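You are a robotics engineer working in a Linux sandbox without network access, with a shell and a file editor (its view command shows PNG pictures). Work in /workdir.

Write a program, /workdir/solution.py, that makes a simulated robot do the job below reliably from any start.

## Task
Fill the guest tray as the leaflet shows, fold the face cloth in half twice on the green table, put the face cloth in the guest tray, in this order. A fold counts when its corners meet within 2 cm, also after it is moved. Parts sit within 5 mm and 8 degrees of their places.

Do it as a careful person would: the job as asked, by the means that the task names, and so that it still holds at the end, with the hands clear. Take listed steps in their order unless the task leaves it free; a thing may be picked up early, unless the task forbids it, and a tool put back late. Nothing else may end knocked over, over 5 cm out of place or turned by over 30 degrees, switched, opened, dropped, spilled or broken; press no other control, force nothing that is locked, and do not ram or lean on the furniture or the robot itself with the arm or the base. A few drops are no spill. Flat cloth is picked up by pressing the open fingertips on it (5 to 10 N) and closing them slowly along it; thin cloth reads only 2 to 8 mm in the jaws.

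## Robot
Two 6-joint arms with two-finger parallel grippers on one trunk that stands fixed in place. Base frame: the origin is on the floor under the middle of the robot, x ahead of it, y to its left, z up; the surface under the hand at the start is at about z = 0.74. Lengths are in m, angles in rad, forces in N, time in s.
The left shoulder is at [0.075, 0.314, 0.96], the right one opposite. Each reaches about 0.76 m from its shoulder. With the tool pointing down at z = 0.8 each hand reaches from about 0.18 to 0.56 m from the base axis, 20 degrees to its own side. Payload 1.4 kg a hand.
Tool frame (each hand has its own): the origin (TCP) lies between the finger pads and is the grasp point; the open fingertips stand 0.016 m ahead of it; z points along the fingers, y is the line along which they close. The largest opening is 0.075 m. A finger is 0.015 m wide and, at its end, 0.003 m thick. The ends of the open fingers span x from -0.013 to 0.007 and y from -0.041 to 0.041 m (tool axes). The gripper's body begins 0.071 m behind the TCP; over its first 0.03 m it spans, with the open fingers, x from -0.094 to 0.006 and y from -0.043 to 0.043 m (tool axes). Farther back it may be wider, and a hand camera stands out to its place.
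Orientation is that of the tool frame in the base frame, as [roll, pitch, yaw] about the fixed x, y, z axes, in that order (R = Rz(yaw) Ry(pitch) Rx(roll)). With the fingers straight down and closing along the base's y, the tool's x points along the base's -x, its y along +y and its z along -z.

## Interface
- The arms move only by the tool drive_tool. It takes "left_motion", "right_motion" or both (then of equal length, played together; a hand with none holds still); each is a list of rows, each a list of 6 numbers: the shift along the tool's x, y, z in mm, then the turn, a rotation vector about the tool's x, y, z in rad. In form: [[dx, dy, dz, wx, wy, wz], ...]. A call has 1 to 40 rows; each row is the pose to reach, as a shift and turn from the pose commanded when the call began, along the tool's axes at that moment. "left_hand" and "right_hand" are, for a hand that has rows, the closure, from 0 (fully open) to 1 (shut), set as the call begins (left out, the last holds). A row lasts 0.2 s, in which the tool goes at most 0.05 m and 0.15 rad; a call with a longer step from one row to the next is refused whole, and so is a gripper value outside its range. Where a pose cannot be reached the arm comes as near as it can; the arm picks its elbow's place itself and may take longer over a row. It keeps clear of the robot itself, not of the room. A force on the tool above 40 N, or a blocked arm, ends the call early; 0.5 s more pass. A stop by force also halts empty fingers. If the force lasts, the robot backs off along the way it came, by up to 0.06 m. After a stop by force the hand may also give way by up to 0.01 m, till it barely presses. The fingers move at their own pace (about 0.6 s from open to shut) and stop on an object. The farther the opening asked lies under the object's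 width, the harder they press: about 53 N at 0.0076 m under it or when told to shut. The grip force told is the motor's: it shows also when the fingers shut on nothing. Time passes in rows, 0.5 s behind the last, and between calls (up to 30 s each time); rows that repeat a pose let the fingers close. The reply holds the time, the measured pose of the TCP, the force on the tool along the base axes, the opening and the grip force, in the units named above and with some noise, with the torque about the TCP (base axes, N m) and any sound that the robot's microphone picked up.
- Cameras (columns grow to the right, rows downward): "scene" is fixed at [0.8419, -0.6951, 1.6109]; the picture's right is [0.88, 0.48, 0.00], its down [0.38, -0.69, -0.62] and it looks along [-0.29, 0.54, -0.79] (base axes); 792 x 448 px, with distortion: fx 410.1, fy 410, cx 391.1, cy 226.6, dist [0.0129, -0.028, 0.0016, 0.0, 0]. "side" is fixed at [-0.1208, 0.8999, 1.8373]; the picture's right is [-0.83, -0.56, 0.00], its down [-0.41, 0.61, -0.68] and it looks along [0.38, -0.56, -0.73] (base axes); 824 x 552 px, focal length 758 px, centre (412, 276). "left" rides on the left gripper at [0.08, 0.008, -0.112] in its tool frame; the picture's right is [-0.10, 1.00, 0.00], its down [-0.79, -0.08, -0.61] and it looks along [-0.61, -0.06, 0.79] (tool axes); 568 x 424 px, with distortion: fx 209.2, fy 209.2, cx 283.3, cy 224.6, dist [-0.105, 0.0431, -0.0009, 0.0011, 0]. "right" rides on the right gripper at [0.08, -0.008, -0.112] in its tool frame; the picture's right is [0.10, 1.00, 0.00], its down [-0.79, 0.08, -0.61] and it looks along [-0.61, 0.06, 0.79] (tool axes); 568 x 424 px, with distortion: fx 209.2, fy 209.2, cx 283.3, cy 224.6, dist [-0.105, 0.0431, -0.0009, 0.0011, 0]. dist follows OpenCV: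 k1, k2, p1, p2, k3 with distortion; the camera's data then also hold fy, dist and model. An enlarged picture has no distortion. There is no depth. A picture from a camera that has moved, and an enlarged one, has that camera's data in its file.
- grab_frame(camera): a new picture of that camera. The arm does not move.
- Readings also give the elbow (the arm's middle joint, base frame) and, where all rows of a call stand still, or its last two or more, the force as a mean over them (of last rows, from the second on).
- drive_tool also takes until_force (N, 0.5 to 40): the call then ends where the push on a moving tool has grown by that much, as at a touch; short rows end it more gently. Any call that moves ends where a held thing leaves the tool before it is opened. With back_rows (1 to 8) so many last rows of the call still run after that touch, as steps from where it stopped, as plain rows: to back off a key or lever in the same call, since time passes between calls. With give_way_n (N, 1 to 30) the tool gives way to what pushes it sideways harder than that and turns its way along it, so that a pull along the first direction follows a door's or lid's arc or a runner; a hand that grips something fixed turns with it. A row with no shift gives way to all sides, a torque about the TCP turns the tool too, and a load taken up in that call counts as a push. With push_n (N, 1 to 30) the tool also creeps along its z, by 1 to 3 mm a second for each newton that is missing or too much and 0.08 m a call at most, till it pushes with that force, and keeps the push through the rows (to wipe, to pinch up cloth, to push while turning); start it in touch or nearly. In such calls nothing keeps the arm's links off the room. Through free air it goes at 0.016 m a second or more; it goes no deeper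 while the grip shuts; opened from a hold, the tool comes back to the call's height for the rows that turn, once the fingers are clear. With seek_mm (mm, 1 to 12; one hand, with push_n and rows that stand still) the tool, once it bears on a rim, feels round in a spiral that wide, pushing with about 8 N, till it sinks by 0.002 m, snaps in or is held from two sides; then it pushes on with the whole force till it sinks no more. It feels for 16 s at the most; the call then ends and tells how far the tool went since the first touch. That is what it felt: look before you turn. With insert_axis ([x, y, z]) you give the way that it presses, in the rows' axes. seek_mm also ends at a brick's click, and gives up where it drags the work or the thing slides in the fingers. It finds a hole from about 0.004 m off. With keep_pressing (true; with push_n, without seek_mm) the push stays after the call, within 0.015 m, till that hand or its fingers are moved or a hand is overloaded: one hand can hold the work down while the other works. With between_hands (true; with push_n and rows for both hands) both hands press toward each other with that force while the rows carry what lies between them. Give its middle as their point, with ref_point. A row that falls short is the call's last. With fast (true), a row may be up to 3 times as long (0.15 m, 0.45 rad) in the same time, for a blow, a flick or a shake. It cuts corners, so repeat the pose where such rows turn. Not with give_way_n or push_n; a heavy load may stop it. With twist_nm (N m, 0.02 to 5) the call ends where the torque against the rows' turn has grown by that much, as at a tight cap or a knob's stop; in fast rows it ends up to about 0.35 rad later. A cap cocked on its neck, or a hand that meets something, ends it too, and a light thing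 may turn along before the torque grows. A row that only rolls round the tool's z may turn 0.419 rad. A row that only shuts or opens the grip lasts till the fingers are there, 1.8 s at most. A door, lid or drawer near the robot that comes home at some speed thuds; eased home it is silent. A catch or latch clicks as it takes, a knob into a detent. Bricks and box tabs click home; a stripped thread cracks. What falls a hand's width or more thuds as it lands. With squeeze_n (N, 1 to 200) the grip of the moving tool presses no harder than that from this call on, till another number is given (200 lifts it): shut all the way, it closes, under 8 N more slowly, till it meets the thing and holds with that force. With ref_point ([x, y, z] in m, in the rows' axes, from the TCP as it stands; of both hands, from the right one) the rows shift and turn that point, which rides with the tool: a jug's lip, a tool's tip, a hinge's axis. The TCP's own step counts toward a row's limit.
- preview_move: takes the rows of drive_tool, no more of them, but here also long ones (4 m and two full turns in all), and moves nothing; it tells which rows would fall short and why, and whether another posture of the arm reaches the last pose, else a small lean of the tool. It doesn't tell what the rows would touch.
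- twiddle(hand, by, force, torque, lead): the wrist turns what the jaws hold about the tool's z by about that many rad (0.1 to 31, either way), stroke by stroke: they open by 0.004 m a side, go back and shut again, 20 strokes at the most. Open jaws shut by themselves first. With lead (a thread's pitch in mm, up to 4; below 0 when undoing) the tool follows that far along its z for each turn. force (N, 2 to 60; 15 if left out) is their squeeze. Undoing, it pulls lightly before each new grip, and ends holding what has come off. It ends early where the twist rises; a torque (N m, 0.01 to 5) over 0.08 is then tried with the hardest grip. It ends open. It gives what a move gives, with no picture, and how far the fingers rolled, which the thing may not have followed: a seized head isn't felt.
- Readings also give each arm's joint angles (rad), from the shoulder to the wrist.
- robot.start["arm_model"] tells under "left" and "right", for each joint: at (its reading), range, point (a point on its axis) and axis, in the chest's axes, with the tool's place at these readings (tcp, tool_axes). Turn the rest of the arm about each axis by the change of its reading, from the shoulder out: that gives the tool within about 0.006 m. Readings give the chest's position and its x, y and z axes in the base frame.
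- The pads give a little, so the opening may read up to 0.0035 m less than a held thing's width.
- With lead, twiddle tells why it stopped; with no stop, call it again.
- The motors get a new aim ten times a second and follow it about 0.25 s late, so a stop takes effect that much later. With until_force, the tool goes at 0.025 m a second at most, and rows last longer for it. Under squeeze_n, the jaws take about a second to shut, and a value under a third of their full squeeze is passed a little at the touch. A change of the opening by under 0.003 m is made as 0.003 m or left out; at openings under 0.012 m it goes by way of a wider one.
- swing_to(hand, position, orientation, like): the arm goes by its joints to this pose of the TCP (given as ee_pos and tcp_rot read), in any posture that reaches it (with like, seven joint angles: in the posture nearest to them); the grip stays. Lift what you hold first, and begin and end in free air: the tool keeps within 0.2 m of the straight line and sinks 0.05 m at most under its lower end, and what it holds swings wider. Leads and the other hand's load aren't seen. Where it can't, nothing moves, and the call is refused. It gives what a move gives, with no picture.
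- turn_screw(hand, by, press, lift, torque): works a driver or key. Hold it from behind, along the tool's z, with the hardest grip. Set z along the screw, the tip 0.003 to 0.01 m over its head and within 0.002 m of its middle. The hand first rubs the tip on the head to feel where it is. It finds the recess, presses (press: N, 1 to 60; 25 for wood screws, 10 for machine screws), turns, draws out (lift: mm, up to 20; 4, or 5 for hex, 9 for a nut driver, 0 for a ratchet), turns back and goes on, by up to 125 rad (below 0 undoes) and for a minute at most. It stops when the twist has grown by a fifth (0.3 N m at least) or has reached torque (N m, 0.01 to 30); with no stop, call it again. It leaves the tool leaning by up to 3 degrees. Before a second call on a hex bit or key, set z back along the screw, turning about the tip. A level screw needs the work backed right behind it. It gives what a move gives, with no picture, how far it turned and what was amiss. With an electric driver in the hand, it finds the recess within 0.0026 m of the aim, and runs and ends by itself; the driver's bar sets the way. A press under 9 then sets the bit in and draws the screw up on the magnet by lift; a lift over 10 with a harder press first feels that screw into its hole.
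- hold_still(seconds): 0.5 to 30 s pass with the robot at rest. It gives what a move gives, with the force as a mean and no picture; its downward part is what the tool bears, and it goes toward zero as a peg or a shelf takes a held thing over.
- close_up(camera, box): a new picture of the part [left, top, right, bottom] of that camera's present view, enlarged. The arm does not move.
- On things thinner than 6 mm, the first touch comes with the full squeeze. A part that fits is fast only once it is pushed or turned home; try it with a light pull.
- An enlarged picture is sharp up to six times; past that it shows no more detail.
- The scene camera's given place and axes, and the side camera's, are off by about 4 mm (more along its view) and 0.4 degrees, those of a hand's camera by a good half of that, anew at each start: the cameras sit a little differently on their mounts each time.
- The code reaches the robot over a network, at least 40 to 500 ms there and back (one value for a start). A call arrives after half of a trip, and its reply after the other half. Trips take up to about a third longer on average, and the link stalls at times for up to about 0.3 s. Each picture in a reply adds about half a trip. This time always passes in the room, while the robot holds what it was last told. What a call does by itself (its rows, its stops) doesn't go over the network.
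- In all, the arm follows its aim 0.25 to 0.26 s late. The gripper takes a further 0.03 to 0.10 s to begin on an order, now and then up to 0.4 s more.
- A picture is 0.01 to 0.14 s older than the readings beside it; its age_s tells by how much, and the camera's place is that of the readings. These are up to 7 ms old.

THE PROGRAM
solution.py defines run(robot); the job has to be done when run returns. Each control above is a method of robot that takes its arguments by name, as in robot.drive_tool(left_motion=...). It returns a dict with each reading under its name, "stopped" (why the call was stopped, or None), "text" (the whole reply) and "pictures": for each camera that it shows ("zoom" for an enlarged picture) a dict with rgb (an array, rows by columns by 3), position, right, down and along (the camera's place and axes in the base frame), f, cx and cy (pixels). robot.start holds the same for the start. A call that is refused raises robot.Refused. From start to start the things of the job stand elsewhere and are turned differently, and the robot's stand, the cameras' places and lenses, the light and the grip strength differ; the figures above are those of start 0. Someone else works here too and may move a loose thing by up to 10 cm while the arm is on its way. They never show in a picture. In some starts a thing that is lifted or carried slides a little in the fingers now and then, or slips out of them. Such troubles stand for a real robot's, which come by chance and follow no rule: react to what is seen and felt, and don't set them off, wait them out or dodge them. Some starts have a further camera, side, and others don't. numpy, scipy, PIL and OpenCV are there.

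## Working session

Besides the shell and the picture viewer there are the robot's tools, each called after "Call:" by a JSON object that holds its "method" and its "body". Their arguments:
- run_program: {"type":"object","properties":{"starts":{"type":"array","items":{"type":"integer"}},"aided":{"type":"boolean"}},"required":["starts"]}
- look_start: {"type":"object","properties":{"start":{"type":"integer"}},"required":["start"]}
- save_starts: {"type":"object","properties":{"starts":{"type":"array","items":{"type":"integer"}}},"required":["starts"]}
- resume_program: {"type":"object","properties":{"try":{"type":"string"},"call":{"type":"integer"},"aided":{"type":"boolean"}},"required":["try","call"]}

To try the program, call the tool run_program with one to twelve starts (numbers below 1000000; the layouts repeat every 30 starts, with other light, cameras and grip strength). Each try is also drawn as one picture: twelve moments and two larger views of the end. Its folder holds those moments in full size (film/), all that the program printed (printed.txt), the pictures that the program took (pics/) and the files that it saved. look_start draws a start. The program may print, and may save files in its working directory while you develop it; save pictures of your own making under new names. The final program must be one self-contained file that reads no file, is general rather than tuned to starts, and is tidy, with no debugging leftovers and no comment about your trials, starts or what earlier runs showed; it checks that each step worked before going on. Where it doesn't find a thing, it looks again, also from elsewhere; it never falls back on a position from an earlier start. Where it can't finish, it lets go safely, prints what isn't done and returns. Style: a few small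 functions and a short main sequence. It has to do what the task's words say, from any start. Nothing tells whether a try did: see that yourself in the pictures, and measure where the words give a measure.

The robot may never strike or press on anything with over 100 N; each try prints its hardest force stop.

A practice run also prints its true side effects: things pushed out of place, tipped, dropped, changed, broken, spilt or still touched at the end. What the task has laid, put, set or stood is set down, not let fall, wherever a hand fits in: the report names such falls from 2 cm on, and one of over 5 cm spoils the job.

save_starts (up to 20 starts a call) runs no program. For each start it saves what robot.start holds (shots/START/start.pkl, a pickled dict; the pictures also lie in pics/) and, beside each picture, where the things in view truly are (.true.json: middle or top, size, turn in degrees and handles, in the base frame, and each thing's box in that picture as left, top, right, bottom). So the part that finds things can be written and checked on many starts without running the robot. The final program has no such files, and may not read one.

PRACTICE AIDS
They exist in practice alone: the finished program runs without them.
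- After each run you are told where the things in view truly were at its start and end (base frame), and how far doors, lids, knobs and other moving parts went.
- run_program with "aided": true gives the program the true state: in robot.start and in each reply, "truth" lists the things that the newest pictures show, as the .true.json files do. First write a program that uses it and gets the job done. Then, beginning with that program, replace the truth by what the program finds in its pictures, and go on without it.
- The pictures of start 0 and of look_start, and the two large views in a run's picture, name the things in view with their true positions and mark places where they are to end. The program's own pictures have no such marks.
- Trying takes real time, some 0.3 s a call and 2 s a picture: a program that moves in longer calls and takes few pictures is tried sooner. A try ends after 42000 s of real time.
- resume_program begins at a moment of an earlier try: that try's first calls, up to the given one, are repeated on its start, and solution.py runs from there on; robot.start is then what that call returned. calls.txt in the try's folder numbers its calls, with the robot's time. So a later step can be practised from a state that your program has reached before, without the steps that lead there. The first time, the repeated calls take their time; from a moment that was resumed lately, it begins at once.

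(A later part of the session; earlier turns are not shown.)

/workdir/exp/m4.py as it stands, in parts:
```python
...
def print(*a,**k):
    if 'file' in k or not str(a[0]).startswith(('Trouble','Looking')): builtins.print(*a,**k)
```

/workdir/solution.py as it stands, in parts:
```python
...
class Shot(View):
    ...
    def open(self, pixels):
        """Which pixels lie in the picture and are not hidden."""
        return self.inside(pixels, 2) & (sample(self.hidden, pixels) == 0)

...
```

```bash
cd /workdir && cp -r src exp/src_ctx15a && python3 final.py && wc solution.py && python3 -c "import solution" && grep -n "dev_\|DEV\|log(\|truth\|pickle\|open(\"" solution.py | grep -v "np.log" | head; python3 -m pyflakes solution.py 2>&1 | head; grep -n "even\|FOUR_LAYERS" solution.py | head -12; awk 'length>140' solution.py | wc -l
```

```text
unused ['run'] ['run'] set()
shadows in turn {'angle'}
shadows in wrap {'angle'}
shadows in spaced {'way', 'angle'}
shadows in find_oblong {'angle'}
shadows in find_tray {'angle'}
shadows in likeness {'way'}
shadows in leeway_to_turn {'angle'}
shadows in best_approach {'angle'}
shadows in leftwards {'way'}
shadows in angle_of {'way'}
shadows in sight_corner {'angle'}
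shadows in shifted {'way'}
shadows in footings {'way'}
shadows in is_free {'way'}
shadows in let_go {'way'}
shadows in smooth_out {'way'}
shadows in lay_by_edge {'way'}
shadows in lay_by_tip {'way'}
shadows in spread_cloth {'way'}
shadows in stroke {'angle'}
shadows in edge_starts {'way', 'angle'}
shadows in lay_lower_half {'way'}
shadows in fold_second {'way', 'angle'}
shadows in sticks_out {'way'}
shadows in ways_into_bay {'way'}
shadows in put_in_bay {'way'}
shadows in check_in_bay {'way'}
shadows in do_job {'way'}
shadows in follow {'way'}
2452 lines; longest 140 9
  2452  14960 119143 solution.py
python3.13: No module named pyflakes
385:        """Move arms evenly by their joints."""
1830:    """Move pressing fingertips evenly along the table."""
2197:MEET, FOUR_LAYERS = 0.018, (0.0128, 0.0165)
2361:    pose, even, scene.cloth_at_tray = poses[-1], FOUR_LAYERS[0] < arm.gap < FOUR_LAYERS[1], True
2375:    return unit(leftwards(along) - along), even
2418:    way, even = put_in_bay(scene, fold_twice(scene, within))
2419:    check_in_bay(scene, way, within, 2 if even or spent > 0.5 else 3)
0
```

Call:
{"method": "run_program", "body": {"starts": [208,209,210,211,212,213,214,215]}}

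```text
start 208: the program ran to its end; ended at 2098 s after 939 calls; force stops 0; side effects: none; picture: runs/077_start208/film.png
truly, at the start (base frame, m): guest tray middle [0.445, -0.147, 0.753], turned 111.0 degrees; round soap dish middle [0.559, 0.431, 0.751], turned -29.0 degrees; round honey soap middle [0.333, 0.455, 0.754], turned 137.0 degrees; hand salve pot middle [0.584, 0.323, 0.761], turned -92.0 degrees; votive candle middle [0.257, 0.408, 0.765], turned -79.0 degrees; lip balm tube middle [0.433, 0.416, 0.773], turned -103.0 degrees; face cloth middle [0.414, 0.146, 0.762], its own corners [[0.437, 0.14, 0.743], [0.456, 0.044, 0.75], [0.454, 0.04, 0.763], [0.442, 0.288, 0.743]], 26% lying open; green table top [0.56, 0.1, 0.74], turned -90.0 degrees; guest tray top [0.493, -0.129, 0.746], turned 111.0 degrees
truly, at the end (base frame, m): guest tray middle [0.445, -0.147, 0.753], turned 111.0 degrees; round soap dish middle [0.374, -0.238, 0.757], turned -60.0 degrees; round honey soap middle [0.373, -0.236, 0.766], turned 33.0 degrees; hand salve pot middle [0.322, -0.174, 0.767], turned -111.0 degrees; votive candle middle [0.343, -0.107, 0.771], turned 152.0 degrees; lip balm tube middle [0.378, -0.164, 0.779], turned 159.0 degrees; face cloth middle [0.489, -0.126, 0.758], its own corners [[0.471, -0.219, 0.752], [0.466, -0.223, 0.757], [0.466, -0.214, 0.768], [0.462, -0.215, 0.751]], 26% lying open; green table top [0.56, 0.1, 0.74], turned -90.0 degrees; guest tray top [0.493, -0.129, 0.746], turned 111.0 degrees
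Looking again: the soap does not sit in its place.
Trouble: the corners of the cloth do not meet.
Trouble: the corners of the cloth do not meet.
Done: the tray is filled and the folded cloth lies in it.

start 209: the program ran to its end; ended at 2118 s after 1004 calls; force stops 0; side effects: none; picture: runs/077_start209/film.png
truly, at the start (base frame, m): guest tray middle [0.425, -0.279, 0.753], turned -73.0 degrees; round soap dish middle [0.651, 0.261, 0.751], turned 55.0 degrees; round honey soap middle [0.494, 0.012, 0.754], turned 87.0 degrees; hand salve pot middle [0.214, 0.154, 0.761], turned -167.0 degrees; votive candle middle [0.532, 0.197, 0.765], turned -15.0 degrees; lip balm tube middle [0.413, 0.295, 0.773], turned -101.0 degrees; face cloth middle [0.361, 0.053, 0.761], its own corners [[0.384, 0.047, 0.743], [0.402, -0.05, 0.755], [0.338, 0.049, 0.793], [0.422, 0.166, 0.743]], 24% lying open; green table top [0.51, -0.05, 0.74], turned -90.0 degrees; guest tray top [0.375, -0.294, 0.746], turned -73.0 degrees
truly, at the end (base frame, m): guest tray middle [0.409, -0.259, 0.753], turned -84.0 degrees; round soap dish middle [0.502, -0.188, 0.757], turned -136.0 degrees; round honey soap middle [0.504, -0.189, 0.766], turned -45.0 degrees; hand salve pot middle [0.536, -0.268, 0.767], turned 76.0 degrees; votive candle middle [0.499, -0.324, 0.771], turned -95.0 degrees; lip balm tube middle [0.479, -0.26, 0.779], turned 153.0 degrees; face cloth middle [0.355, -0.257, 0.759], its own corners [[0.31, -0.338, 0.769], [0.307, -0.337, 0.749], [0.318, -0.344, 0.753], [0.315, -0.344, 0.759]], 26% lying open; green table top [0.51, -0.05, 0.74], turned -90.0 degrees; guest tray top [0.357, -0.264, 0.746], turned -84.0 degrees
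Looking again: the soap is not as it was.
Trouble: the corners of the cloth do not meet.
Trouble: the corners of the cloth do not meet.
Done: the tray is filled and the folded cloth lies in it.

start 210: the program ran to its end; ended at 12936 s after 4964 calls; force stops 0; side effects: none; picture: runs/077_start210/film.png
truly, at the start (base frame, m): guest tray middle [0.494, -0.181, 0.753], turned 104.0 degrees; round soap dish middle [0.314, 0.438, 0.751], turned 122.0 degrees; round honey soap middle [0.547, 0.342, 0.754], turned -68.0 degrees; hand salve pot middle [0.645, 0.225, 0.761], turned -125.0 degrees; votive candle middle [0.38, 0.326, 0.765], turned -129.0 degrees; lip balm tube middle [0.373, 0.241, 0.773], turned -109.0 degrees; face cloth middle [0.483, 0.064, 0.763], its own corners [[0.505, 0.058, 0.743], [0.509, -0.043, 0.747], [0.458, 0.081, 0.798], [0.541, 0.178, 0.743]], 24% lying open; green table top [0.61, 0.05, 0.74], turned -90.0 degrees; guest tray top [0.545, -0.169, 0.746], turned 104.0 degrees
truly, at the end (base frame, m): guest tray middle [0.494, -0.181, 0.753], turned 104.0 degrees; round soap dish middle [0.412, -0.263, 0.757], turned 64.0 degrees; round honey soap middle [0.414, -0.262, 0.766], turned -77.0 degrees; hand salve pot middle [0.37, -0.192, 0.767], turned -145.0 degrees; votive candle middle [0.398, -0.13, 0.771], turned 170.0 degrees; lip balm tube middle [0.428, -0.19, 0.779], turned 179.0 degrees; face cloth middle [0.538, -0.16, 0.761], its own corners [[0.503, -0.25, 0.749], [0.511, -0.237, 0.749], [0.497, -0.239, 0.771], [0.504, -0.245, 0.759]], 26% lying open; green table top [0.61, 0.05, 0.74], turned -90.0 degrees; guest tray top [0.545, -0.169, 0.746], turned 104.0 degrees
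Trouble: the corners of the cloth do not meet.
Trouble: the lower half of the cloth does not lie flat.
Looking again: the cloth is not in the fingers.
Trouble: the corners of the cloth do not meet.
Trouble: the load has slipped.
Trouble: the corners of the cloth do not meet.
Trouble: the corners of the cloth do not meet.
Trouble: the corners of the cloth do not meet.
Trouble: the corners of the cloth do not meet.
Looking again: the load has slipped.
Looking again: the cloth is not in the fingers.
Trouble: the lower half of the cloth does not lie flat.
Trouble: the load has slipped.
Trouble: the fold is not neat.
Trouble: the corners of the cloth do not meet.
Trouble: the corners of the cloth do not meet.
Trouble: the corners of the cloth do not meet.
Trouble: the corners of the cloth do not meet.
Trouble: the corners of the cloth do not meet.
Trouble: the load has slipped.
Trouble: the corners of the cloth do not meet.
Trouble: the corners of the cloth do not meet.
Trouble: the corners of the cloth do not meet.
Trouble: the corners of the cloth do not meet.
Trouble: the corners of the cloth do not meet.
Trouble: the corners of the cloth do not meet.
Trouble: the lower half of the cloth does not lie flat.
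Trouble: the corners of the cloth do not meet.
Looking again: the load has slipped.
Looking again: the cloth is not in the fingers.
Trouble: the corners of the cloth do not meet.
Trouble: the corners of the cloth do not meet.
Done: the tray is filled and the folded cloth lies in it.

start 211: the program ran to its end; ended at 5032 s after 2299 calls; force stops 0; side effects: none; picture: runs/077_start211/film.png
truly, at the start (base frame, m): guest tray middle [0.424, -0.289, 0.753], turned -80.0 degrees; round soap dish middle [0.579, 0.086, 0.751], turned -13.0 degrees; round honey soap middle [0.298, 0.025, 0.754], turned -94.0 degrees; hand salve pot middle [0.536, 0.176, 0.761], turned 9.0 degrees; votive candle middle [0.723, 0.288, 0.765], turned -126.0 degrees; lip balm tube middle [0.294, 0.165, 0.773], turned -80.0 degrees; face cloth middle [0.439, 0.009, 0.761], its own corners [[0.457, 0.0, 0.743], [0.485, -0.09, 0.751], [0.476, -0.089, 0.771], [0.479, 0.144, 0.743]], 26% lying open; green table top [0.56, -0.05, 0.74], turned -90.0 degrees; guest tray top [0.373, -0.298, 0.746], turned -80.0 degrees
truly, at the end (base frame, m): guest tray middle [0.424, -0.289, 0.753], turned -80.0 degrees; round soap dish middle [0.513, -0.213, 0.757], turned 171.0 degrees; round honey soap middle [0.514, -0.212, 0.766], turned -164.0 degrees; hand salve pot middle [0.548, -0.288, 0.767], turned -62.0 degrees; votive candle middle [0.517, -0.349, 0.771], turned 171.0 degrees; lip balm tube middle [0.493, -0.285, 0.779], turned -165.0 degrees; face cloth middle [0.368, -0.305, 0.758], its own corners [[0.334, -0.398, 0.751], [0.334, -0.399, 0.757], [0.336, -0.39, 0.771], [0.323, -0.39, 0.751]], 26% lying open; green table top [0.56, -0.05, 0.74], turned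 -90.0 degrees; guest tray top [0.373, -0.298, 0.746], turned -80.0 degrees
Trouble: the load has slipped.
Looking again: the load has slipped.
Trouble: the corners of the cloth do not meet.
Trouble: the cloth is not in the fingers.
Trouble: the cloth is not in the fingers.
Trouble: the cloth is not in the fingers.
Trouble: the cloth is not in the fingers.
Trouble: the cloth is not in the fingers.
Trouble: the cloth is not in the fingers.
Trouble: the cloth is not in the fingers.
Trouble: the corners of the cloth do not meet.
Trouble: the corners of the cloth do not meet.
Trouble: the corners of the cloth do not meet.
Trouble: the corners of the cloth do not meet.
Trouble: the corners of the cloth do not meet.
Trouble: the corners of the cloth do not meet.
Trouble: the corners of the cloth do not meet.
Trouble: the corners of the cloth do not meet.
Trouble: the corners of the cloth do not meet.
Done: the tray is filled and the folded cloth lies in it.

start 212: the program ran to its end; ended at 1662 s after 820 calls; force stops 1, the hardest at 40 N; side effects: none; picture: runs/077_start212/film.png
truly, at the start (base frame, m): guest tray middle [0.522, -0.146, 0.753], turned 103.0 degrees; round soap dish middle [0.659, 0.436, 0.751], turned 175.0 degrees; round honey soap middle [0.313, 0.382, 0.754], turned 87.0 degrees; hand salve pot middle [0.537, 0.484, 0.761], turned 3.0 degrees; votive candle middle [0.368, 0.18, 0.765], turned 54.0 degrees; lip balm tube middle [0.462, 0.41, 0.773], turned -51.0 degrees; face cloth middle [0.516, 0.185, 0.763], its own corners [[0.541, 0.176, 0.743], [0.511, 0.074, 0.749], [0.559, 0.18, 0.791], [0.593, 0.284, 0.743]], 23% lying open; green table top [0.61, 0.1, 0.74], turned -90.0 degrees; guest tray top [0.572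, -0.134, 0.746], turned 103.0 degrees
truly, at the end (base frame, m): guest tray middle [0.521, -0.146, 0.753], turned 103.0 degrees; round soap dish middle [0.439, -0.226, 0.757], turned 145.0 degrees; round honey soap middle [0.439, -0.227, 0.766], turned 37.0 degrees; hand salve pot middle [0.397, -0.154, 0.767], turned -78.0 degrees; votive candle middle [0.426, -0.093, 0.771], turned 5.0 degrees; lip balm tube middle [0.454, -0.154, 0.779], turned -135.0 degrees; face cloth middle [0.567, -0.125, 0.759], its own corners [[0.544, -0.218, 0.761], [0.545, -0.215, 0.752], [0.544, -0.21, 0.749], [0.536, -0.21, 0.779]], 26% lying open; green table top [0.61, 0.1, 0.74], turned -90.0 degrees; guest tray top [0.572, -0.134, 0.746], turned 103.0 degrees
Trouble: the corners of the cloth do not meet.
Trouble: the move was cut short.
Done: the tray is filled and the folded cloth lies in it.

start 213: the program ran to its end; ended at 1126 s after 509 calls; force stops 0; side effects: none; picture: runs/077_start213/film.png
truly, at the start (base frame, m): guest tray middle [0.475, -0.27, 0.753], turned 176.0 degrees; round soap dish middle [0.513, 0.249, 0.751], turned -104.0 degrees; round honey soap middle [0.409, 0.286, 0.754], turned -87.0 degrees; hand salve pot middle [0.323, 0.177, 0.761], turned -53.0 degrees; votive candle middle [0.33, 0.036, 0.765], turned 67.0 degrees; lip balm tube middle [0.404, 0.182, 0.773], turned -85.0 degrees; face cloth middle [0.453, 0.048, 0.758], its own corners [[0.495, 0.029, 0.743], [0.515, -0.065, 0.747], [0.402, 0.035, 0.743], [0.483, 0.17, 0.743]], 31% lying open; green table top [0.61, -0.05, 0.74], turned -90.0 degrees; guest tray top [0.478, -0.218, 0.746], turned 176.0 degrees
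truly, at the end (base frame, m): guest tray middle [0.476, -0.27, 0.753], turned 176.0 degrees; round soap dish middle [0.531, -0.375, 0.757], turned 141.0 degrees; round honey soap middle [0.533, -0.376, 0.766], turned 114.0 degrees; hand salve pot middle [0.448, -0.392, 0.767], turned -37.0 degrees; votive candle middle [0.398, -0.347, 0.771], turned 7.0 degrees; lip balm tube middle [0.465, -0.337, 0.779], turned -167.0 degrees; face cloth middle [0.486, -0.215, 0.762], its own corners [[0.421, -0.157, 0.77], [0.408, -0.161, 0.761], [0.416, -0.158, 0.755], [0.413, -0.154, 0.749]], 26% lying open; green table top [0.61, -0.05, 0.74], turned -90.0 degrees; guest tray top [0.479, -0.218, 0.746], turned 176.0 degrees
Looking again: the load has slipped.
Done: the tray is filled and the folded cloth lies in it.

start 214: the program ran to its end; ended at 1261 s after 571 calls; force stops 0; side effects: none; picture: runs/077_start214/film.png
truly, at the start (base frame, m): guest tray middle [0.476, -0.182, 0.753], turned -89.0 degrees; round soap dish middle [0.53, 0.209, 0.751], turned 19.0 degrees; round honey soap middle [0.311, 0.183, 0.754], turned -62.0 degrees; hand salve pot middle [0.539, 0.307, 0.761], turned 49.0 degrees; votive candle middle [0.332, 0.373, 0.765], turned 96.0 degrees; lip balm tube middle [0.391, 0.212, 0.773], turned -106.0 degrees; face cloth middle [0.439, 0.059, 0.761], its own corners [[0.457, 0.05, 0.743], [0.485, -0.04, 0.751], [0.476, -0.039, 0.771], [0.479, 0.194, 0.743]], 26% lying open; green table top [0.56, 0.0, 0.74], turned -90.0 degrees; guest tray top [0.424, -0.183, 0.746], turned -89.0 degrees
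truly, at the end (base frame, m): guest tray middle [0.477, -0.182, 0.753], turned -89.0 degrees; round soap dish middle [0.576, -0.121, 0.757], turned -84.0 degrees; round honey soap middle [0.577, -0.12, 0.766], turned -90.0 degrees; hand salve pot middle [0.602, -0.199, 0.767], turned -52.0 degrees; votive candle middle [0.561, -0.255, 0.771], turned 66.0 degrees; lip balm tube middle [0.547, -0.188, 0.779], turned 75.0 degrees; face cloth middle [0.422, -0.174, 0.76], its own corners [[0.372, -0.247, 0.757], [0.376, -0.256, 0.758], [0.368, -0.249, 0.78], [0.364, -0.25, 0.749]], 26% lying open; green table top [0.56, 0.0, 0.74], turned -90.0 degrees; guest tray top [0.425, -0.183, 0.746], turned -89.0 degrees
Looking again: the dish does not sit in its place.
Looking again: the load has slipped.
Looking again: the cloth is not in the fingers.
Done: the tray is filled and the folded cloth lies in it.

start 215: the program ran to its end; ended at 1558 s after 681 calls; force stops 0; side effects: none; picture: runs/077_start215/film.png
truly, at the start (base frame, m): guest tray middle [0.514, -0.254, 0.753], turned 116.0 degrees; round soap dish middle [0.642, 0.275, 0.751], turned 13.0 degrees; round honey soap middle [0.39, 0.206, 0.754], turned 178.0 degrees; hand salve pot middle [0.595, 0.081, 0.761], turned 59.0 degrees; votive candle middle [0.495, 0.369, 0.765], turned -48.0 degrees; lip balm tube middle [0.553, 0.281, 0.773], turned -115.0 degrees; face cloth middle [0.489, 0.059, 0.761], its own corners [[0.507, 0.05, 0.743], [0.535, -0.04, 0.751], [0.526, -0.039, 0.771], [0.529, 0.194, 0.743]], 26% lying open; green table top [0.61, 0.0, 0.74], turned -90.0 degrees; guest tray top [0.561, -0.231, 0.746], turned 116.0 degrees
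truly, at the end (base frame, m): guest tray middle [0.514, -0.254, 0.753], turned 116.0 degrees; round soap dish middle [0.451, -0.352, 0.757], turned -128.0 degrees; round honey soap middle [0.451, -0.353, 0.766], turned 78.0 degrees; hand salve pot middle [0.395, -0.289, 0.767], turned -3.0 degrees; votive candle middle [0.409, -0.222, 0.771], turned 130.0 degrees; lip balm tube middle [0.451, -0.276, 0.779], turned 154.0 degrees; face cloth middle [0.56, -0.226, 0.759], its own corners [[0.521, -0.307, 0.772], [0.531, -0.317, 0.768], [0.533, -0.314, 0.754], [0.532, -0.31, 0.749]], 25% lying open; green table top [0.61, 0.0, 0.74], turned -90.0 degrees; guest tray top [0.561, -0.231, 0.746], turned 116.0 degrees
Trouble: the lower half of the cloth does not lie flat.
Trouble: the corners of the cloth do not meet.
Done: the tray is filled and the folded cloth lies in it.
```

```bash
cd /workdir && cat > judge.py <<'E'
import numpy as np, itertools
def judge(s,tray,ang,parts,corners,mid):
    a=np.radians(ang); R=np.array([[np.cos(a),-np.sin(a)],[np.sin(a),np.cos(a)]])
    P=[(-.06,.1),(-.06,.1),(.02,.124),(.074,.082),(.008,.068)]
    e=[round(1000*float(np.linalg.norm(np.array(p)-tray-R@q)),1) for p,q in zip(parts,P)]
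    C=np.array(corners)
    print(s,'parts',e,'span',round(1000*max(np.linalg.norm(a[:2]-b[:2]) for a,b in itertools.combinations(C,2)),1),'3d',round(1000*max(np.linalg.norm(a-b) for a,b in itertools.combinations(C,2)),1),'cloth off',np.round(1000*((np.array(mid)-tray)@R-[0,-.052])))
if __name__=='__main__':
  judge(208,[.445,-.147],111,[[.374,-.238],[.373,-.236],[.322,-.174],[.343,-.107],[.378,-.164]],[[0.471, -0.219, 0.752], [0.466, -0.223, 0.757], [0.466, -0.214, 0.768], [0.462, -0.215, 0.751]],[.489,-.126])
  judge(209,[.409,-.259],-84,[[.502,-.188],[.504,-.189],[.536,-.268],[.499,-.324],[.479,-.26]],[[0.31, -0.338, 0.769], [0.307, -0.337, 0.749], [0.318, -0.344, 0.753], [0.315, -0.344, 0.759]],[.355,-.257])
  judge(210,[.494,-.181],104,[[.412,-.263],[.414,-.262],[.37,-.192],[.398,-.13],[.428,-.19]],[[0.503, -0.25, 0.749], [0.511, -0.237, 0.749], [0.497, -0.239, 0.771], [0.504, -0.245, 0.759]],[.538,-.16])
  judge(211,[.424,-.289],-80,[[.513,-.213],[.514,-.212],[.548,-.288],[.517,-.349],[.493,-.285]],[[0.334, -0.398, 0.751], [0.334, -0.399, 0.757], [0.336, -0.39, 0.771], [0.323, -0.39, 0.751]],[.368,-.305])
  judge(212,[.521,-.146],103,[[.439,-.226],[.439,-.227],[.397,-.154],[.426,-.093],[.454,-.154]],[[0.544, -0.218, 0.761], [0.545, -0.215, 0.752], [0.544, -0.21, 0.749], [0.536, -0.21, 0.779]],[.567,-.125])
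  judge(213,[.476,-.27],176,[[.531,-.375],[.533,-.376],[.448,-.392],[.398,-.347],[.465,-.337]],[[0.421, -0.157, 0.77], [0.408, -0.161, 0.761], [0.416, -0.158, 0.755], [0.413, -0.154, 0.749]],[.486,-.215])
  judge(214,[.477,-.182],-89,[[.576,-.121],[.577,-.12],[.602,-.199],[.561,-.255],[.547,-.188]],[[0.372, -0.247, 0.757], [0.376, -0.256, 0.758], [0.368, -0.249, 0.78], [0.364, -0.25, 0.749]],[.422,-.174])
  judge(215,[.514,-.254],116,[[.451,-.352],[.451,-.353],[.395,-.289],[.409,-.222],[.451,-.276]],[[0.521, -0.307, 0.772], [0.531, -0.317, 0.768], [0.533, -0.314, 0.754], [0.532, -0.31, 0.749]],[.56,-.226])
E
python3 judge.py; for r in runs/077_*; do echo $r $(stat -c '%y' $r/film.png | cut -c12-19) $(ls $r/pics | wc -l); done; ls runs | tail -12
```

```text
208 parts [1.2, 2.9, 1.2, 1.1, 0.7] span 9.8 3d 17.5 cloth off [4. 3.]
209 parts [0.9, 1.8, 2.6, 0.7, 1.5] span 13.0 3d 20.2 cloth off [-8. -1.]
210 parts [0.7, 2.9, 1.2, 1.8, 1.9] span 15.3 3d 26.2 cloth off [10.  4.]
211 parts [1.0, 2.0, 1.8, 1.5, 0.6] span 14.2 3d 23.9 cloth off [ 6. -6.]
212 parts [2.2, 1.9, 1.4, 1.7, 1.2] span 11.3 3d 31.0 cloth off [10.  2.]
213 parts [2.4, 4.6, 0.7, 1.6, 1.7] span 13.6 3d 22.7 cloth off [-6. -4.]
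214 parts [0.7, 1.1, 1.1, 0.8, 2.0] span 13.4 3d 31.3 cloth off [-9. -3.]
215 parts [0.6, 1.4, 1.8, 1.8, 1.7] span 14.1 3d 25.7 cloth off [ 5. -2.]
runs/077_start208 00:00:00 484
runs/077_start209 00:00:00 530
runs/077_start210 00:00:00 2258
runs/077_start211 00:00:00 1032
runs/077_start212 00:00:00 420
runs/077_start213 00:00:00 264
runs/077_start214 00:00:00 300
runs/077_start215 00:00:00 356
075_start137
075_start138
075_start139
075_start201
077_start208
077_start209
077_start210
077_start211
077_start212
077_start213
077_start214
077_start215
```

View /workdir/runs/077_start210/film.png

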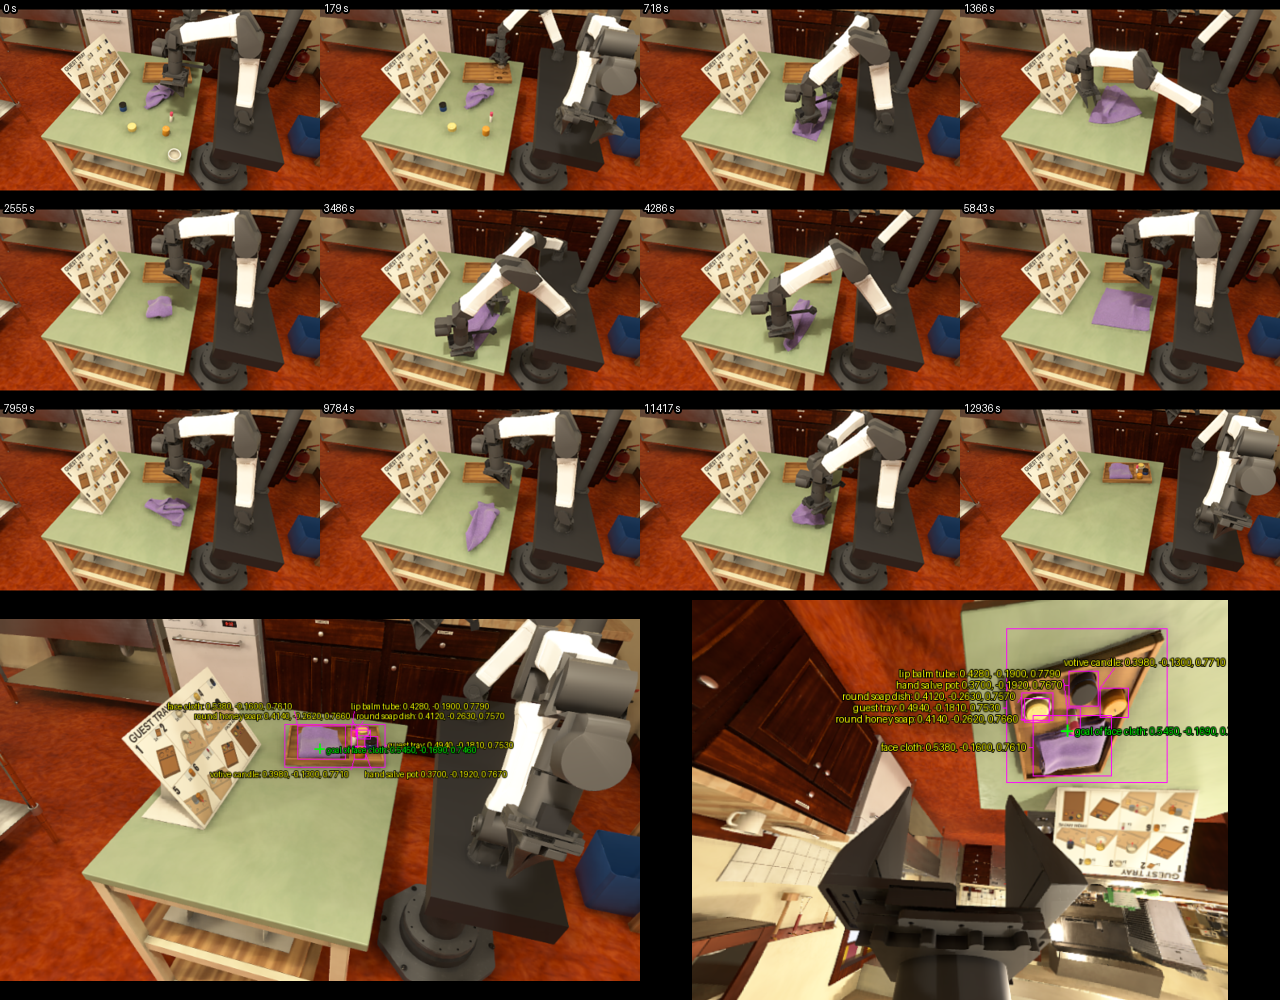

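```bash
cd /workdir && cp solution.py exp/final_077.py && cat pv.py && head -3 runs/077_start211/calls.txt | cut -c1-200 && python3 - <<'E'
ab=dict(drive_tool='d',hold_still='h',grab_frame='g',close_up='z',swing_to='S')
import re
L=[l.split() for l in open('runs/077_start211/calls.txt')]; s=''.join(ab[l[3]] for l in L)
for i in range(200,1200,100): print(i,len(re.findall('[gz]',s[:i])),s[i:i+100])
E
cat src/spread.py
```

```text
import sys,glob,os,cv2,numpy as np
run,cols,w=sys.argv[1],int(sys.argv[2]),int(sys.argv[3])
F=sorted([f for f in glob.glob(f'/workdir/runs/{run}/pics/*.png') if not os.path.basename(f).startswith('000_')],key=lambda f:int(os.path.basename(f).split('_')[0]))
ims=[]
for p in sys.argv[4:]:
    im=cv2.imread(F[int(p)]); im=cv2.resize(im,(w,int(w*im.shape[0]/im.shape[1])),interpolation=cv2.INTER_AREA); c=np.zeros((int(w*.75),w,3),np.uint8); c[:len(im)]=im[:len(c)]
    cv2.putText(c,p,(4,16),0,.55,(0,0,255),2); ims.append(c)
ims+=[ims[0]*0]*(-len(ims)%cols)
cv2.imwrite('/workdir/v/s.png',np.vstack([np.hstack(ims[i:i+cols]) for i in range(0,len(ims),cols)]))
1 0.9 s swing_to
2 1.8 s swing_to
3 3.9 s drive_tool
200 53 dddddddddzdhggdddddddddddddddzdhggdddddddddddddzdhggdddzzdddddddSSddddddzdhggdddddddddddzdhggddddddd
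300 70 dddddddzdhggdddddddddSSddddddzdhggdddddddddddddzdhggddddddddddddddzdhggddddddddddddddzdhggdddddddddd
400 85 dddddzdhggddddddddddddddzdhggdddddddddddzdhggdddddddddddddddzdhggdddddddddddzdhggdddddddddddddddzdhg
500 102 gdddddddddddddddzdhggdddzzdddddddzzddddddddzdhggddhzdhzdhzdhzdhzddddzdhggdddddddddddzdhggddddddddddd
600 124 zdhggddddddddddddddddzdhggdddddddddddddddzdhggdddzzddddddddddddzdhggdddzzdddddddddddzdhggdddzzdddddd
700 145 dddddzdhggdddzzddddddddddddzdhggdddzzddddddddddddzdhggdddzzddddddddddddzdhggdddzzddddddddddddzdhggdd
800 168 dzzddddddddzzddddddddzdhggddhzdhzdhzdhzdhzdhzddddzdhggddddddddddddzdhggdddddddddddddzdhggddddddddddd
900 190 ddddzdhggdddzzdddddddddzzdddddddddzdhggddhzdhzdhzdhzdhzdhzdhzdhzdhzdhzdhzdhzddddzdhggddddddddddddzdh
1000 216 ggdddddddddddzdhggdddddddddddddddzdhggdddddddddddddzdhggdddzzddddddddzzdddddddzdhggddhzdhzdhzdhzdhzd
1100 239 hzddddzdhggddddddddddddzdhggdddddddddddzdhggddddddddddddddddzdhggdddzzddddddddzzdddddddddzdhggddhzdh


# ------------------------------------------------------- spreading the cloth

NIP_GAP, BITE = 0.045, 0.035
# How far ahead of the work place and how high the hands go while they lay a hanging cloth down.
LAY_OUTWARDS = np.array([(-0.02, 0.33), (0.01, 0.265), (0.09, 0.19), (0.18, 0.11), (0.23, 0.065), (0.275, 0.025), (0.3, 0.009)])
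LAY_INWARDS = np.array([(0.36, 0.33), (0.33, 0.265), (0.25, 0.19), (0.16, 0.11), (0.11, 0.065), (0.065, 0.025), (0.03, 0.009)])


def work_place(scene, wanted=0.12):
    """The middle of the near edge of a free square beside the tray, as far to the left as wanted if there is room."""
    near, left = scene.table.place.value[:2] + Table.size * [-0.5, 0.5]
    beside = scene.tray.world(Tray.corners)[:, 1].max() + 0.045 + SIDE / 2
    return np.array([max(near + 0.015, 0.26), max(beside, min(wanted, left - 0.05 - SIDE / 2))])


def corner_nips(scene, arm, corner, along, inward):
    """The rating, the tool's pose, the closing shift and the point that is held, for each way to pinch a corner."""
    diagonal = unit(along + inward)
    for across, merit in ((diagonal, 0.5), (along, 0), (inward, 0)):
        held = corner + BITE * unit(across + diagonal)
        for rating, pose in footings(scene, arm, held - across * NIP_GAP / 2, across, NIP_GAP):
            yield rating + merit, pose, across * 0.4 * NIP_GAP, held


def laying_ways(scene, nips, span, place, course, lean):
    """The poses that take two pinched points up, square them to the robot and lay the cloth down behind them."""
    left, right = (nips[arm][3] for arm in scene.rig.arms)
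    swerve = wrap(np.pi / 2 - angle_of(left - right))
    stages = [(1, place + [ahead, 0], height) for ahead, height in course]
    stages = [(share, stages[0][1], height) for share, height in ((0, 0.1), (0.25, 0.22), (0.5, 0.29), (0.75, 0.33))] + stages
    ways = {}
    for arm, (_, pose, shift, _) in nips.items():
        ways[arm] = [lifted(shifted(pose, shift), 0.03)]
        for share, goal, height in stages:
            half = SIDES[arm.side] * (share * span * unit(left - right) + (1 - share) * (left - right)) / 2
            spot = share * goal + (1 - share) * (left + right) / 2 + turn(2, share * swerve)[:2, :2] @ half
            ways[arm].append(reaching(arm, spot, height, heading_of(arm, pose) + share * swerve, lean))
    return ways


def plan_laying(scene, ends, place, courses, whole=False):
    """The poses and shifts that pinch the ends of an edge and the ways on along the course for a near or a far edge, or None."""
    along = unit(ends[1] - ends[0])
    options = []
    for arms in (scene.rig.arms, scene.rig.arms[::-1]):
        swerve = wrap(-SIDES[arms[0].side] * np.pi / 2 - angle_of(along))
        choices = [list(corner_nips(scene, arm, end, sign * along, leftwards(along)))
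                   for arm, end, sign in zip(arms, ends, (1, -1))] if abs(swerve) < 2.1 else [[]]
        for pair in itertools.product(*choices):
            twists = [abs(heading_of(arm, n[1]) + swerve - arm.bearing(place + [0.15, 0])) for arm, n in zip(arms, pair)]
            rating = pair[0][0] + pair[1][0] - np.sum(ramp(np.array(twists), 1.4, 3)) * 2
            options.append((rating, dict(zip(arms, pair)), courses[arms[0] is scene.rig.right]))
    options = (option for option in sorted(options, key=first, reverse=True)
               if is_free(scene, {arm: [n[1], lifted(n[1], HOVER)] for arm, n in option[1].items()}))
    for _, nips, course in itertools.islice(options, 25):
        span = np.linalg.norm(np.subtract(*[n[3] for n in nips.values()]))
        span += SIDE - 0.004 - np.linalg.norm(ends[1] - ends[0]) if whole else 0
        for lean in (0, 0.4, 0.8):
            with contextlib.suppress(Trouble):
                ways = laying_ways(scene, nips, span, place, course, lean)
                if is_free(scene, ways):
                    log("laying", ends, course[0], "span", span, lean, [(arm.side, n[0], n[2]) for arm, n in nips.items()])
                    return {arm: n[1] for arm, n in nips.items()}, {arm: n[2] for arm, n in nips.items()}, ways
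    return None


def lay_by_edge(scene, outline, known, last, turn_over):
    """Lift the cloth by a long straight stretch, best an edge of its own, and lay it down; gives where it was let go."""
    rated = []
    for ends, cornered in straight_edges(outline):
        length = np.linalg.norm(ends[1] - ends[0])
        cornered = np.maximum(cornered, [0.7 * any(np.linalg.norm(end - corner) < 0.05 for corner in known) for end in ends])
        again = len(last) == 2 and shortfalls(ends, last).max() < 0.07
        whole = abs(length - SIDE + 0.012) < 0.025 and cornered.min() > 0.3
        rated.append((cornered.sum() + whole - 5 * abs(length - SIDE) - 3 * again, ends, whole))
    log("edges", [(r, e) for r, e, _ in sorted(rated, key=first, reverse=True)[:3]])
    for rating, ends, whole in sorted(rated, key=first, reverse=True)[:3]:
        plan = rating > 0 and plan_laying(scene, ends, work_place(scene), (LAY_INWARDS, LAY_OUTWARDS)[::-1 if turn_over else 1], whole)
        if plan:
            dev_mark(ends)
            poses, shifts, ways = plan
            hover(scene, poses, NIP_GAP)
            nip(scene, poses, shifts)
            carry(scene, ways)
            release(scene, scene.rig.arms)
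            return [tips(way[-1])[:2] for way in ways.values()]
    return None


def fetch_cloth(scene, outline):
    """Pinch up the cloth near its middle, well in the bay or well off the tray, and lift it over to the work place."""
    steps = block((-1, -1), (1, 1), 0.025)
    spots = scene.tray.world(at_level(Tray.bay + steps, 0.0))
    spots = spots[(np.abs(steps).max(1) < 0.06) | ~scene.tray.covers(spots, 0.04), :2]
    depths = np.array([cv2.pointPolygonTest(outline.astype(np.float32), tuple(spot), True) for spot in spots])
    for arm in sorted(scene.rig.arms, key=lambda arm: arm.distance(outline.mean(0))):
        options = ((rating + 50 * depths[i], pose) for i in np.argsort(-depths) if depths[i] > 0.01
                   for across in ring(1, 8)[:4] for rating, pose in footings(scene, arm, spots[i], across, OPENING))
        if options := list(itertools.islice(options, 100)):
            pose = lifted(max(options, key=first)[1], Tray.floor + 0.008)
            hover(scene, {arm: pose}, OPENING)
            nip(scene, {arm: pose}, {arm: np.zeros(2)}, 14)
            carry(scene, {arm: [reaching(arm, tips(pose), height, heading_of(arm, pose)) for height in (0.1, 0.25, 0.38)]})
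            let_go(scene)
            log("TAKEN", dev_cloth(), [dev_offset(scene, p) for p in scene.parts[2:]])
            return
    raise Trouble("the cloth is out of reach")


def lay_by_tip(scene, outline, middle, depth):
    """Hang the cloth from an outlying point and lay it down with its lowest corner trailing; gives where it was let go."""
    arm = scene.rig.left
    end = np.minimum(work_place(scene) + [0.14, 0.26], [1, scene.table.place.value[1] + Table.size[1] / 2 - 0.07])
    start = end - [0, 0.42]
    for tip, _ in peaks(outline, np.linalg.norm(outline - middle, axis=1), 8, 0.05):
        inward = unit(outline.mean(0) - tip)
        sides = unit(inward - leftwards(inward)), unit(inward + leftwards(inward))
        for _, pose, shift, held in sorted(corner_nips(scene, arm, tip + depth * inward, *sides), key=first, reverse=True)[:6]:
            stages = [(held, 0.1), ((held + start) / 2, 0.33), (start, 0.43)]
            stages += [(start + share * (end - start), height) for share, height in ((0.2, 0.34), (0.55, 0.18), (0.9, 0.03), (1, 0.012))]
            roll = heading_of(arm, pose) - arm.bearing(held)
            try:
                way = [reaching(arm, spot, height, arm.bearing(spot) + roll) for spot, height in stages]
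            except Trouble:
                continue
            if is_free(scene, {arm: [lifted(pose, 0.03), *way]}):
                dev_mark([tip])
                hover(scene, {arm: pose}, NIP_GAP)
                nip(scene, {arm: pose}, {arm: shift})
                carry(scene, {arm: way}, 0.18)
                release(scene, [arm])
                return [end]
    fetch_cloth(scene, outline)
    return []


def spread_cloth(scene):
    """Lay the cloth out flat; gives its corners."""
    last, known, best, idle, smoothed, misses = [], [], 0, 0, 0, 0
    for _ in range(16):
        outline = see_cloth(scene)
        square, share = quadrangle(outline), share_open(outline)
        short = shortfalls(outline, square)
        squarish = np.abs(side_lengths(square) - SIDE).max() < 0.025 and share > 0.85
        log("open", share, side_lengths(square), short)
        if squarish and short.max() < 0.011:
            return square
        try:
            if squarish and short.max() < 0.05 and smoothed < 3:
                smoothed += 1
                corner = square[short.argmax()]
                way = unit(corner - nearest(outline, corner))
                dev_mark([corner - way * (2 * short.max() + 0.015), corner])
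                smooth_out(scene, corner - way * (2 * short.max() + 0.015), way)
                continue
            best, idle = (share, 0) if share > best + 0.04 else (best, idle + 1)
            if len(last) == 1:
                known = known + [outline[np.linalg.norm(outline - last[0], axis=1).argmax()]]
            laid = last and idle < 3 and lay_by_edge(scene, outline, known, last, smoothed > 1)
            if not laid:
                laid, best = lay_by_tip(scene, outline, np.mean(last or outline, 0), 0.012 * (misses % 4)), 0
            last, known, smoothed, misses = laid, laid if last else [], 0, 0
        except Trouble as trouble:
            log("TROUBLE", trouble)
            print(f"Looking again: {trouble}.")
            let_go(scene)
            last, known, misses = [], [], misses + 1
    raise Trouble("the cloth does not come to lie flat")
```

```bash
cd /workdir && python3 pv.py 077_start211 5 310 133 136 137 138 139 143 146 147 148 149 153 156 157 158 159 163 166 167 168 169
```

```text
(no output)
```

View /workdir/v/s.png

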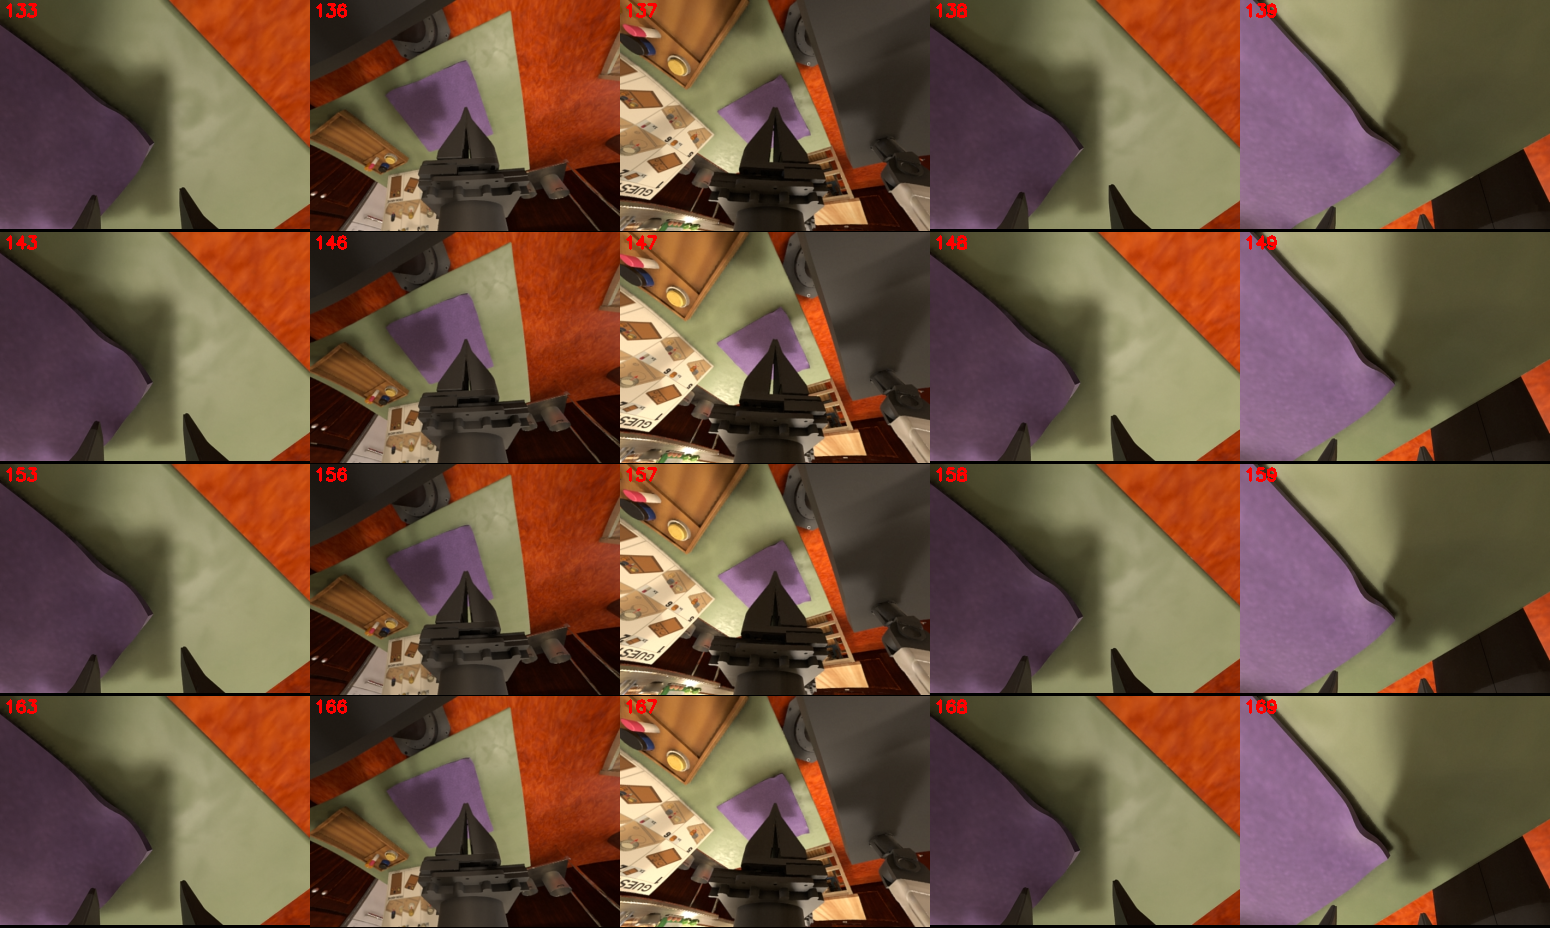

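Call:
{"method": "run_program", "body": {"starts": [216,217,218,219]}}

```text
start 216: the program ran to its end; ended at 1688 s after 850 calls; force stops 0; side effects: none; picture: runs/078_start216/film.png
truly, at the start (base frame, m): guest tray middle [0.49, -0.192, 0.753], turned 168.0 degrees; round soap dish middle [0.748, 0.284, 0.751], turned 126.0 degrees; round honey soap middle [0.634, 0.195, 0.754], turned -131.0 degrees; hand salve pot middle [0.694, 0.431, 0.761], turned -4.0 degrees; votive candle middle [0.386, 0.182, 0.765], turned -64.0 degrees; lip balm tube middle [0.422, 0.314, 0.773], turned -93.0 degrees; face cloth middle [0.539, 0.109, 0.761], its own corners [[0.557, 0.1, 0.743], [0.585, 0.011, 0.751], [0.576, 0.011, 0.771], [0.579, 0.244, 0.743]], 26% lying open; green table top [0.66, 0.05, 0.74], turned -90.0 degrees; guest tray top [0.501, -0.142, 0.746], turned 168.0 degrees
truly, at the end (base frame, m): guest tray middle [0.49, -0.192, 0.753], turned 168.0 degrees; round soap dish middle [0.529, -0.305, 0.757], turned 29.0 degrees; round honey soap middle [0.527, -0.306, 0.766], turned 169.0 degrees; hand salve pot middle [0.445, -0.308, 0.767], turned -95.0 degrees; votive candle middle [0.402, -0.256, 0.771], turned 146.0 degrees; lip balm tube middle [0.469, -0.257, 0.779], turned 132.0 degrees; face cloth middle [0.512, -0.139, 0.758], its own corners [[0.448, -0.067, 0.749], [0.438, -0.066, 0.755], [0.438, -0.071, 0.759], [0.447, -0.074, 0.767]], 26% lying open; green table top [0.66, 0.05, 0.74], turned -90.0 degrees; guest tray top [0.501, -0.142, 0.746], turned 168.0 degrees
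Looking again: the dish is not as it was.
Looking again: the soap is badly held.
Looking again: the load has slipped.
Looking again: the load has slipped.
Looking again: the load has slipped.
Trouble: the corners of the cloth do not meet.
Done: the tray is filled and the folded cloth lies in it.

start 217: the program ran to its end; ended at 1129 s after 559 calls; force stops 0; side effects: none; picture: runs/078_start217/film.png
truly, at the start (base frame, m): guest tray middle [0.494, -0.202, 0.753], turned -70.0 degrees; round soap dish middle [0.515, 0.358, 0.751], turned 13.0 degrees; round honey soap middle [0.33, 0.288, 0.754], turned -59.0 degrees; hand salve pot middle [0.596, 0.236, 0.761], turned 71.0 degrees; votive candle middle [0.444, 0.223, 0.765], turned 167.0 degrees; lip balm tube middle [0.38, 0.367, 0.773], turned -87.0 degrees; face cloth middle [0.545, 0.084, 0.763], its own corners [[0.569, 0.08, 0.743], [0.575, -0.022, 0.749], [0.522, 0.102, 0.8], [0.602, 0.194, 0.743]], 23% lying open; green table top [0.61, 0.05, 0.74], turned -90.0 degrees; guest tray top [0.445, -0.22, 0.746], turned -70.0 degrees
truly, at the end (base frame, m): guest tray middle [0.494, -0.202, 0.753], turned -70.0 degrees; round soap dish middle [0.567, -0.112, 0.757], turned 76.0 degrees; round honey soap middle [0.569, -0.112, 0.766], turned -121.0 degrees; hand salve pot middle [0.619, -0.179, 0.767], turned -21.0 degrees; votive candle middle [0.598, -0.243, 0.771], turned 57.0 degrees; lip balm tube middle [0.562, -0.187, 0.779], turned 85.0 degrees; face cloth middle [0.444, -0.214, 0.758], its own corners [[0.421, -0.308, 0.761], [0.418, -0.3, 0.767], [0.417, -0.305, 0.749], [0.423, -0.313, 0.752]], 26% lying open; green table top [0.61, 0.05, 0.74], turned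 -90.0 degrees; guest tray top [0.445, -0.22, 0.746], turned -70.0 degrees
Looking again: the dish is not in the fingers.
Trouble: the corners of the cloth do not meet.
Done: the tray is filled and the folded cloth lies in it.

start 218: the program ran to its end; ended at 2659 s after 1159 calls; force stops 0; side effects: none; picture: runs/078_start218/film.png
truly, at the start (base frame, m): guest tray middle [0.547, -0.289, 0.753], turned 82.0 degrees; round soap dish middle [0.65, 0.159, 0.751], turned 148.0 degrees; round honey soap middle [0.567, 0.23, 0.754], turned 106.0 degrees; hand salve pot middle [0.397, 0.037, 0.761], turned -175.0 degrees; votive candle middle [0.433, 0.182, 0.765], turned 107.0 degrees; lip balm tube middle [0.527, 0.144, 0.773], turned -55.0 degrees; face cloth middle [0.539, -0.041, 0.761], its own corners [[0.557, -0.05, 0.743], [0.585, -0.14, 0.751], [0.576, -0.139, 0.771], [0.579, 0.094, 0.743]], 26% lying open; green table top [0.66, -0.1, 0.74], turned -90.0 degrees; guest tray top [0.599, -0.296, 0.746], turned 82.0 degrees
truly, at the end (base frame, m): guest tray middle [0.547, -0.289, 0.753], turned 82.0 degrees; round soap dish middle [0.44, -0.335, 0.757], turned 156.0 degrees; round honey soap middle [0.441, -0.337, 0.766], turned -113.0 degrees; hand salve pot middle [0.426, -0.253, 0.767], turned -136.0 degrees; votive candle middle [0.476, -0.203, 0.771], turned -92.0 degrees; lip balm tube middle [0.482, -0.271, 0.779], turned 174.0 degrees; face cloth middle [0.601, -0.288, 0.763], its own corners [[0.537, -0.357, 0.757], [0.535, -0.352, 0.749], [0.533, -0.344, 0.749], [0.545, -0.355, 0.775]], 23% lying open; green table top [0.66, -0.1, 0.74], turned -90.0 degrees; guest tray top [0.599, -0.296, 0.746],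 turned 82.0 degrees
Looking again: the cloth is out of reach.
Looking again: the cloth is out of reach.
Looking again: the cloth is not in the fingers.
Trouble: the cloth does not come to lie flat.
Trouble: the corners of the cloth do not meet.
Trouble: the corners of the cloth do not meet.
Trouble: the corners of the cloth do not meet.
Done: the tray is filled and the folded cloth lies in it.

start 219: the program ran to its end; ended at 906 s after 458 calls; force stops 0; side effects: none; picture: runs/078_start219/film.png
truly, at the start (base frame, m): guest tray middle [0.431, -0.243, 0.753], turned 40.0 degrees; round soap dish middle [0.551, 0.252, 0.751], turned 174.0 degrees; round honey soap middle [0.528, 0.135, 0.754], turned 46.0 degrees; hand salve pot middle [0.621, 0.37, 0.761], turned -19.0 degrees; votive candle middle [0.476, 0.332, 0.765], turned -98.0 degrees; lip balm tube middle [0.415, 0.324, 0.773], turned -60.0 degrees; face cloth middle [0.439, 0.059, 0.761], its own corners [[0.457, 0.05, 0.743], [0.485, -0.04, 0.751], [0.476, -0.039, 0.771], [0.479, 0.194, 0.743]], 26% lying open; green table top [0.56, 0.0, 0.74], turned -90.0 degrees; guest tray top [0.465, -0.282, 0.746], turned 40.0 degrees
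truly, at the end (base frame, m): guest tray middle [0.431, -0.243, 0.753], turned 40.0 degrees; round soap dish middle [0.32, -0.206, 0.757], turned 117.0 degrees; round honey soap middle [0.321, -0.207, 0.766], turned -50.0 degrees; hand salve pot middle [0.366, -0.137, 0.767], turned -81.0 degrees; votive candle middle [0.434, -0.134, 0.771], turned -169.0 degrees; lip balm tube middle [0.395, -0.186, 0.779], turned -133.0 degrees; face cloth middle [0.467, -0.276, 0.758], its own corners [[0.37, -0.282, 0.755], [0.373, -0.281, 0.749], [0.379, -0.285, 0.767], [0.368, -0.287, 0.759]], 26% lying open; green table top [0.56, 0.0, 0.74], turned -90.0 degrees; guest tray top [0.465, -0.283, 0.746], turned 40.0 degrees
Looking again: the dish is not as it was.
Done: the tray is filled and the folded cloth lies in it.
```

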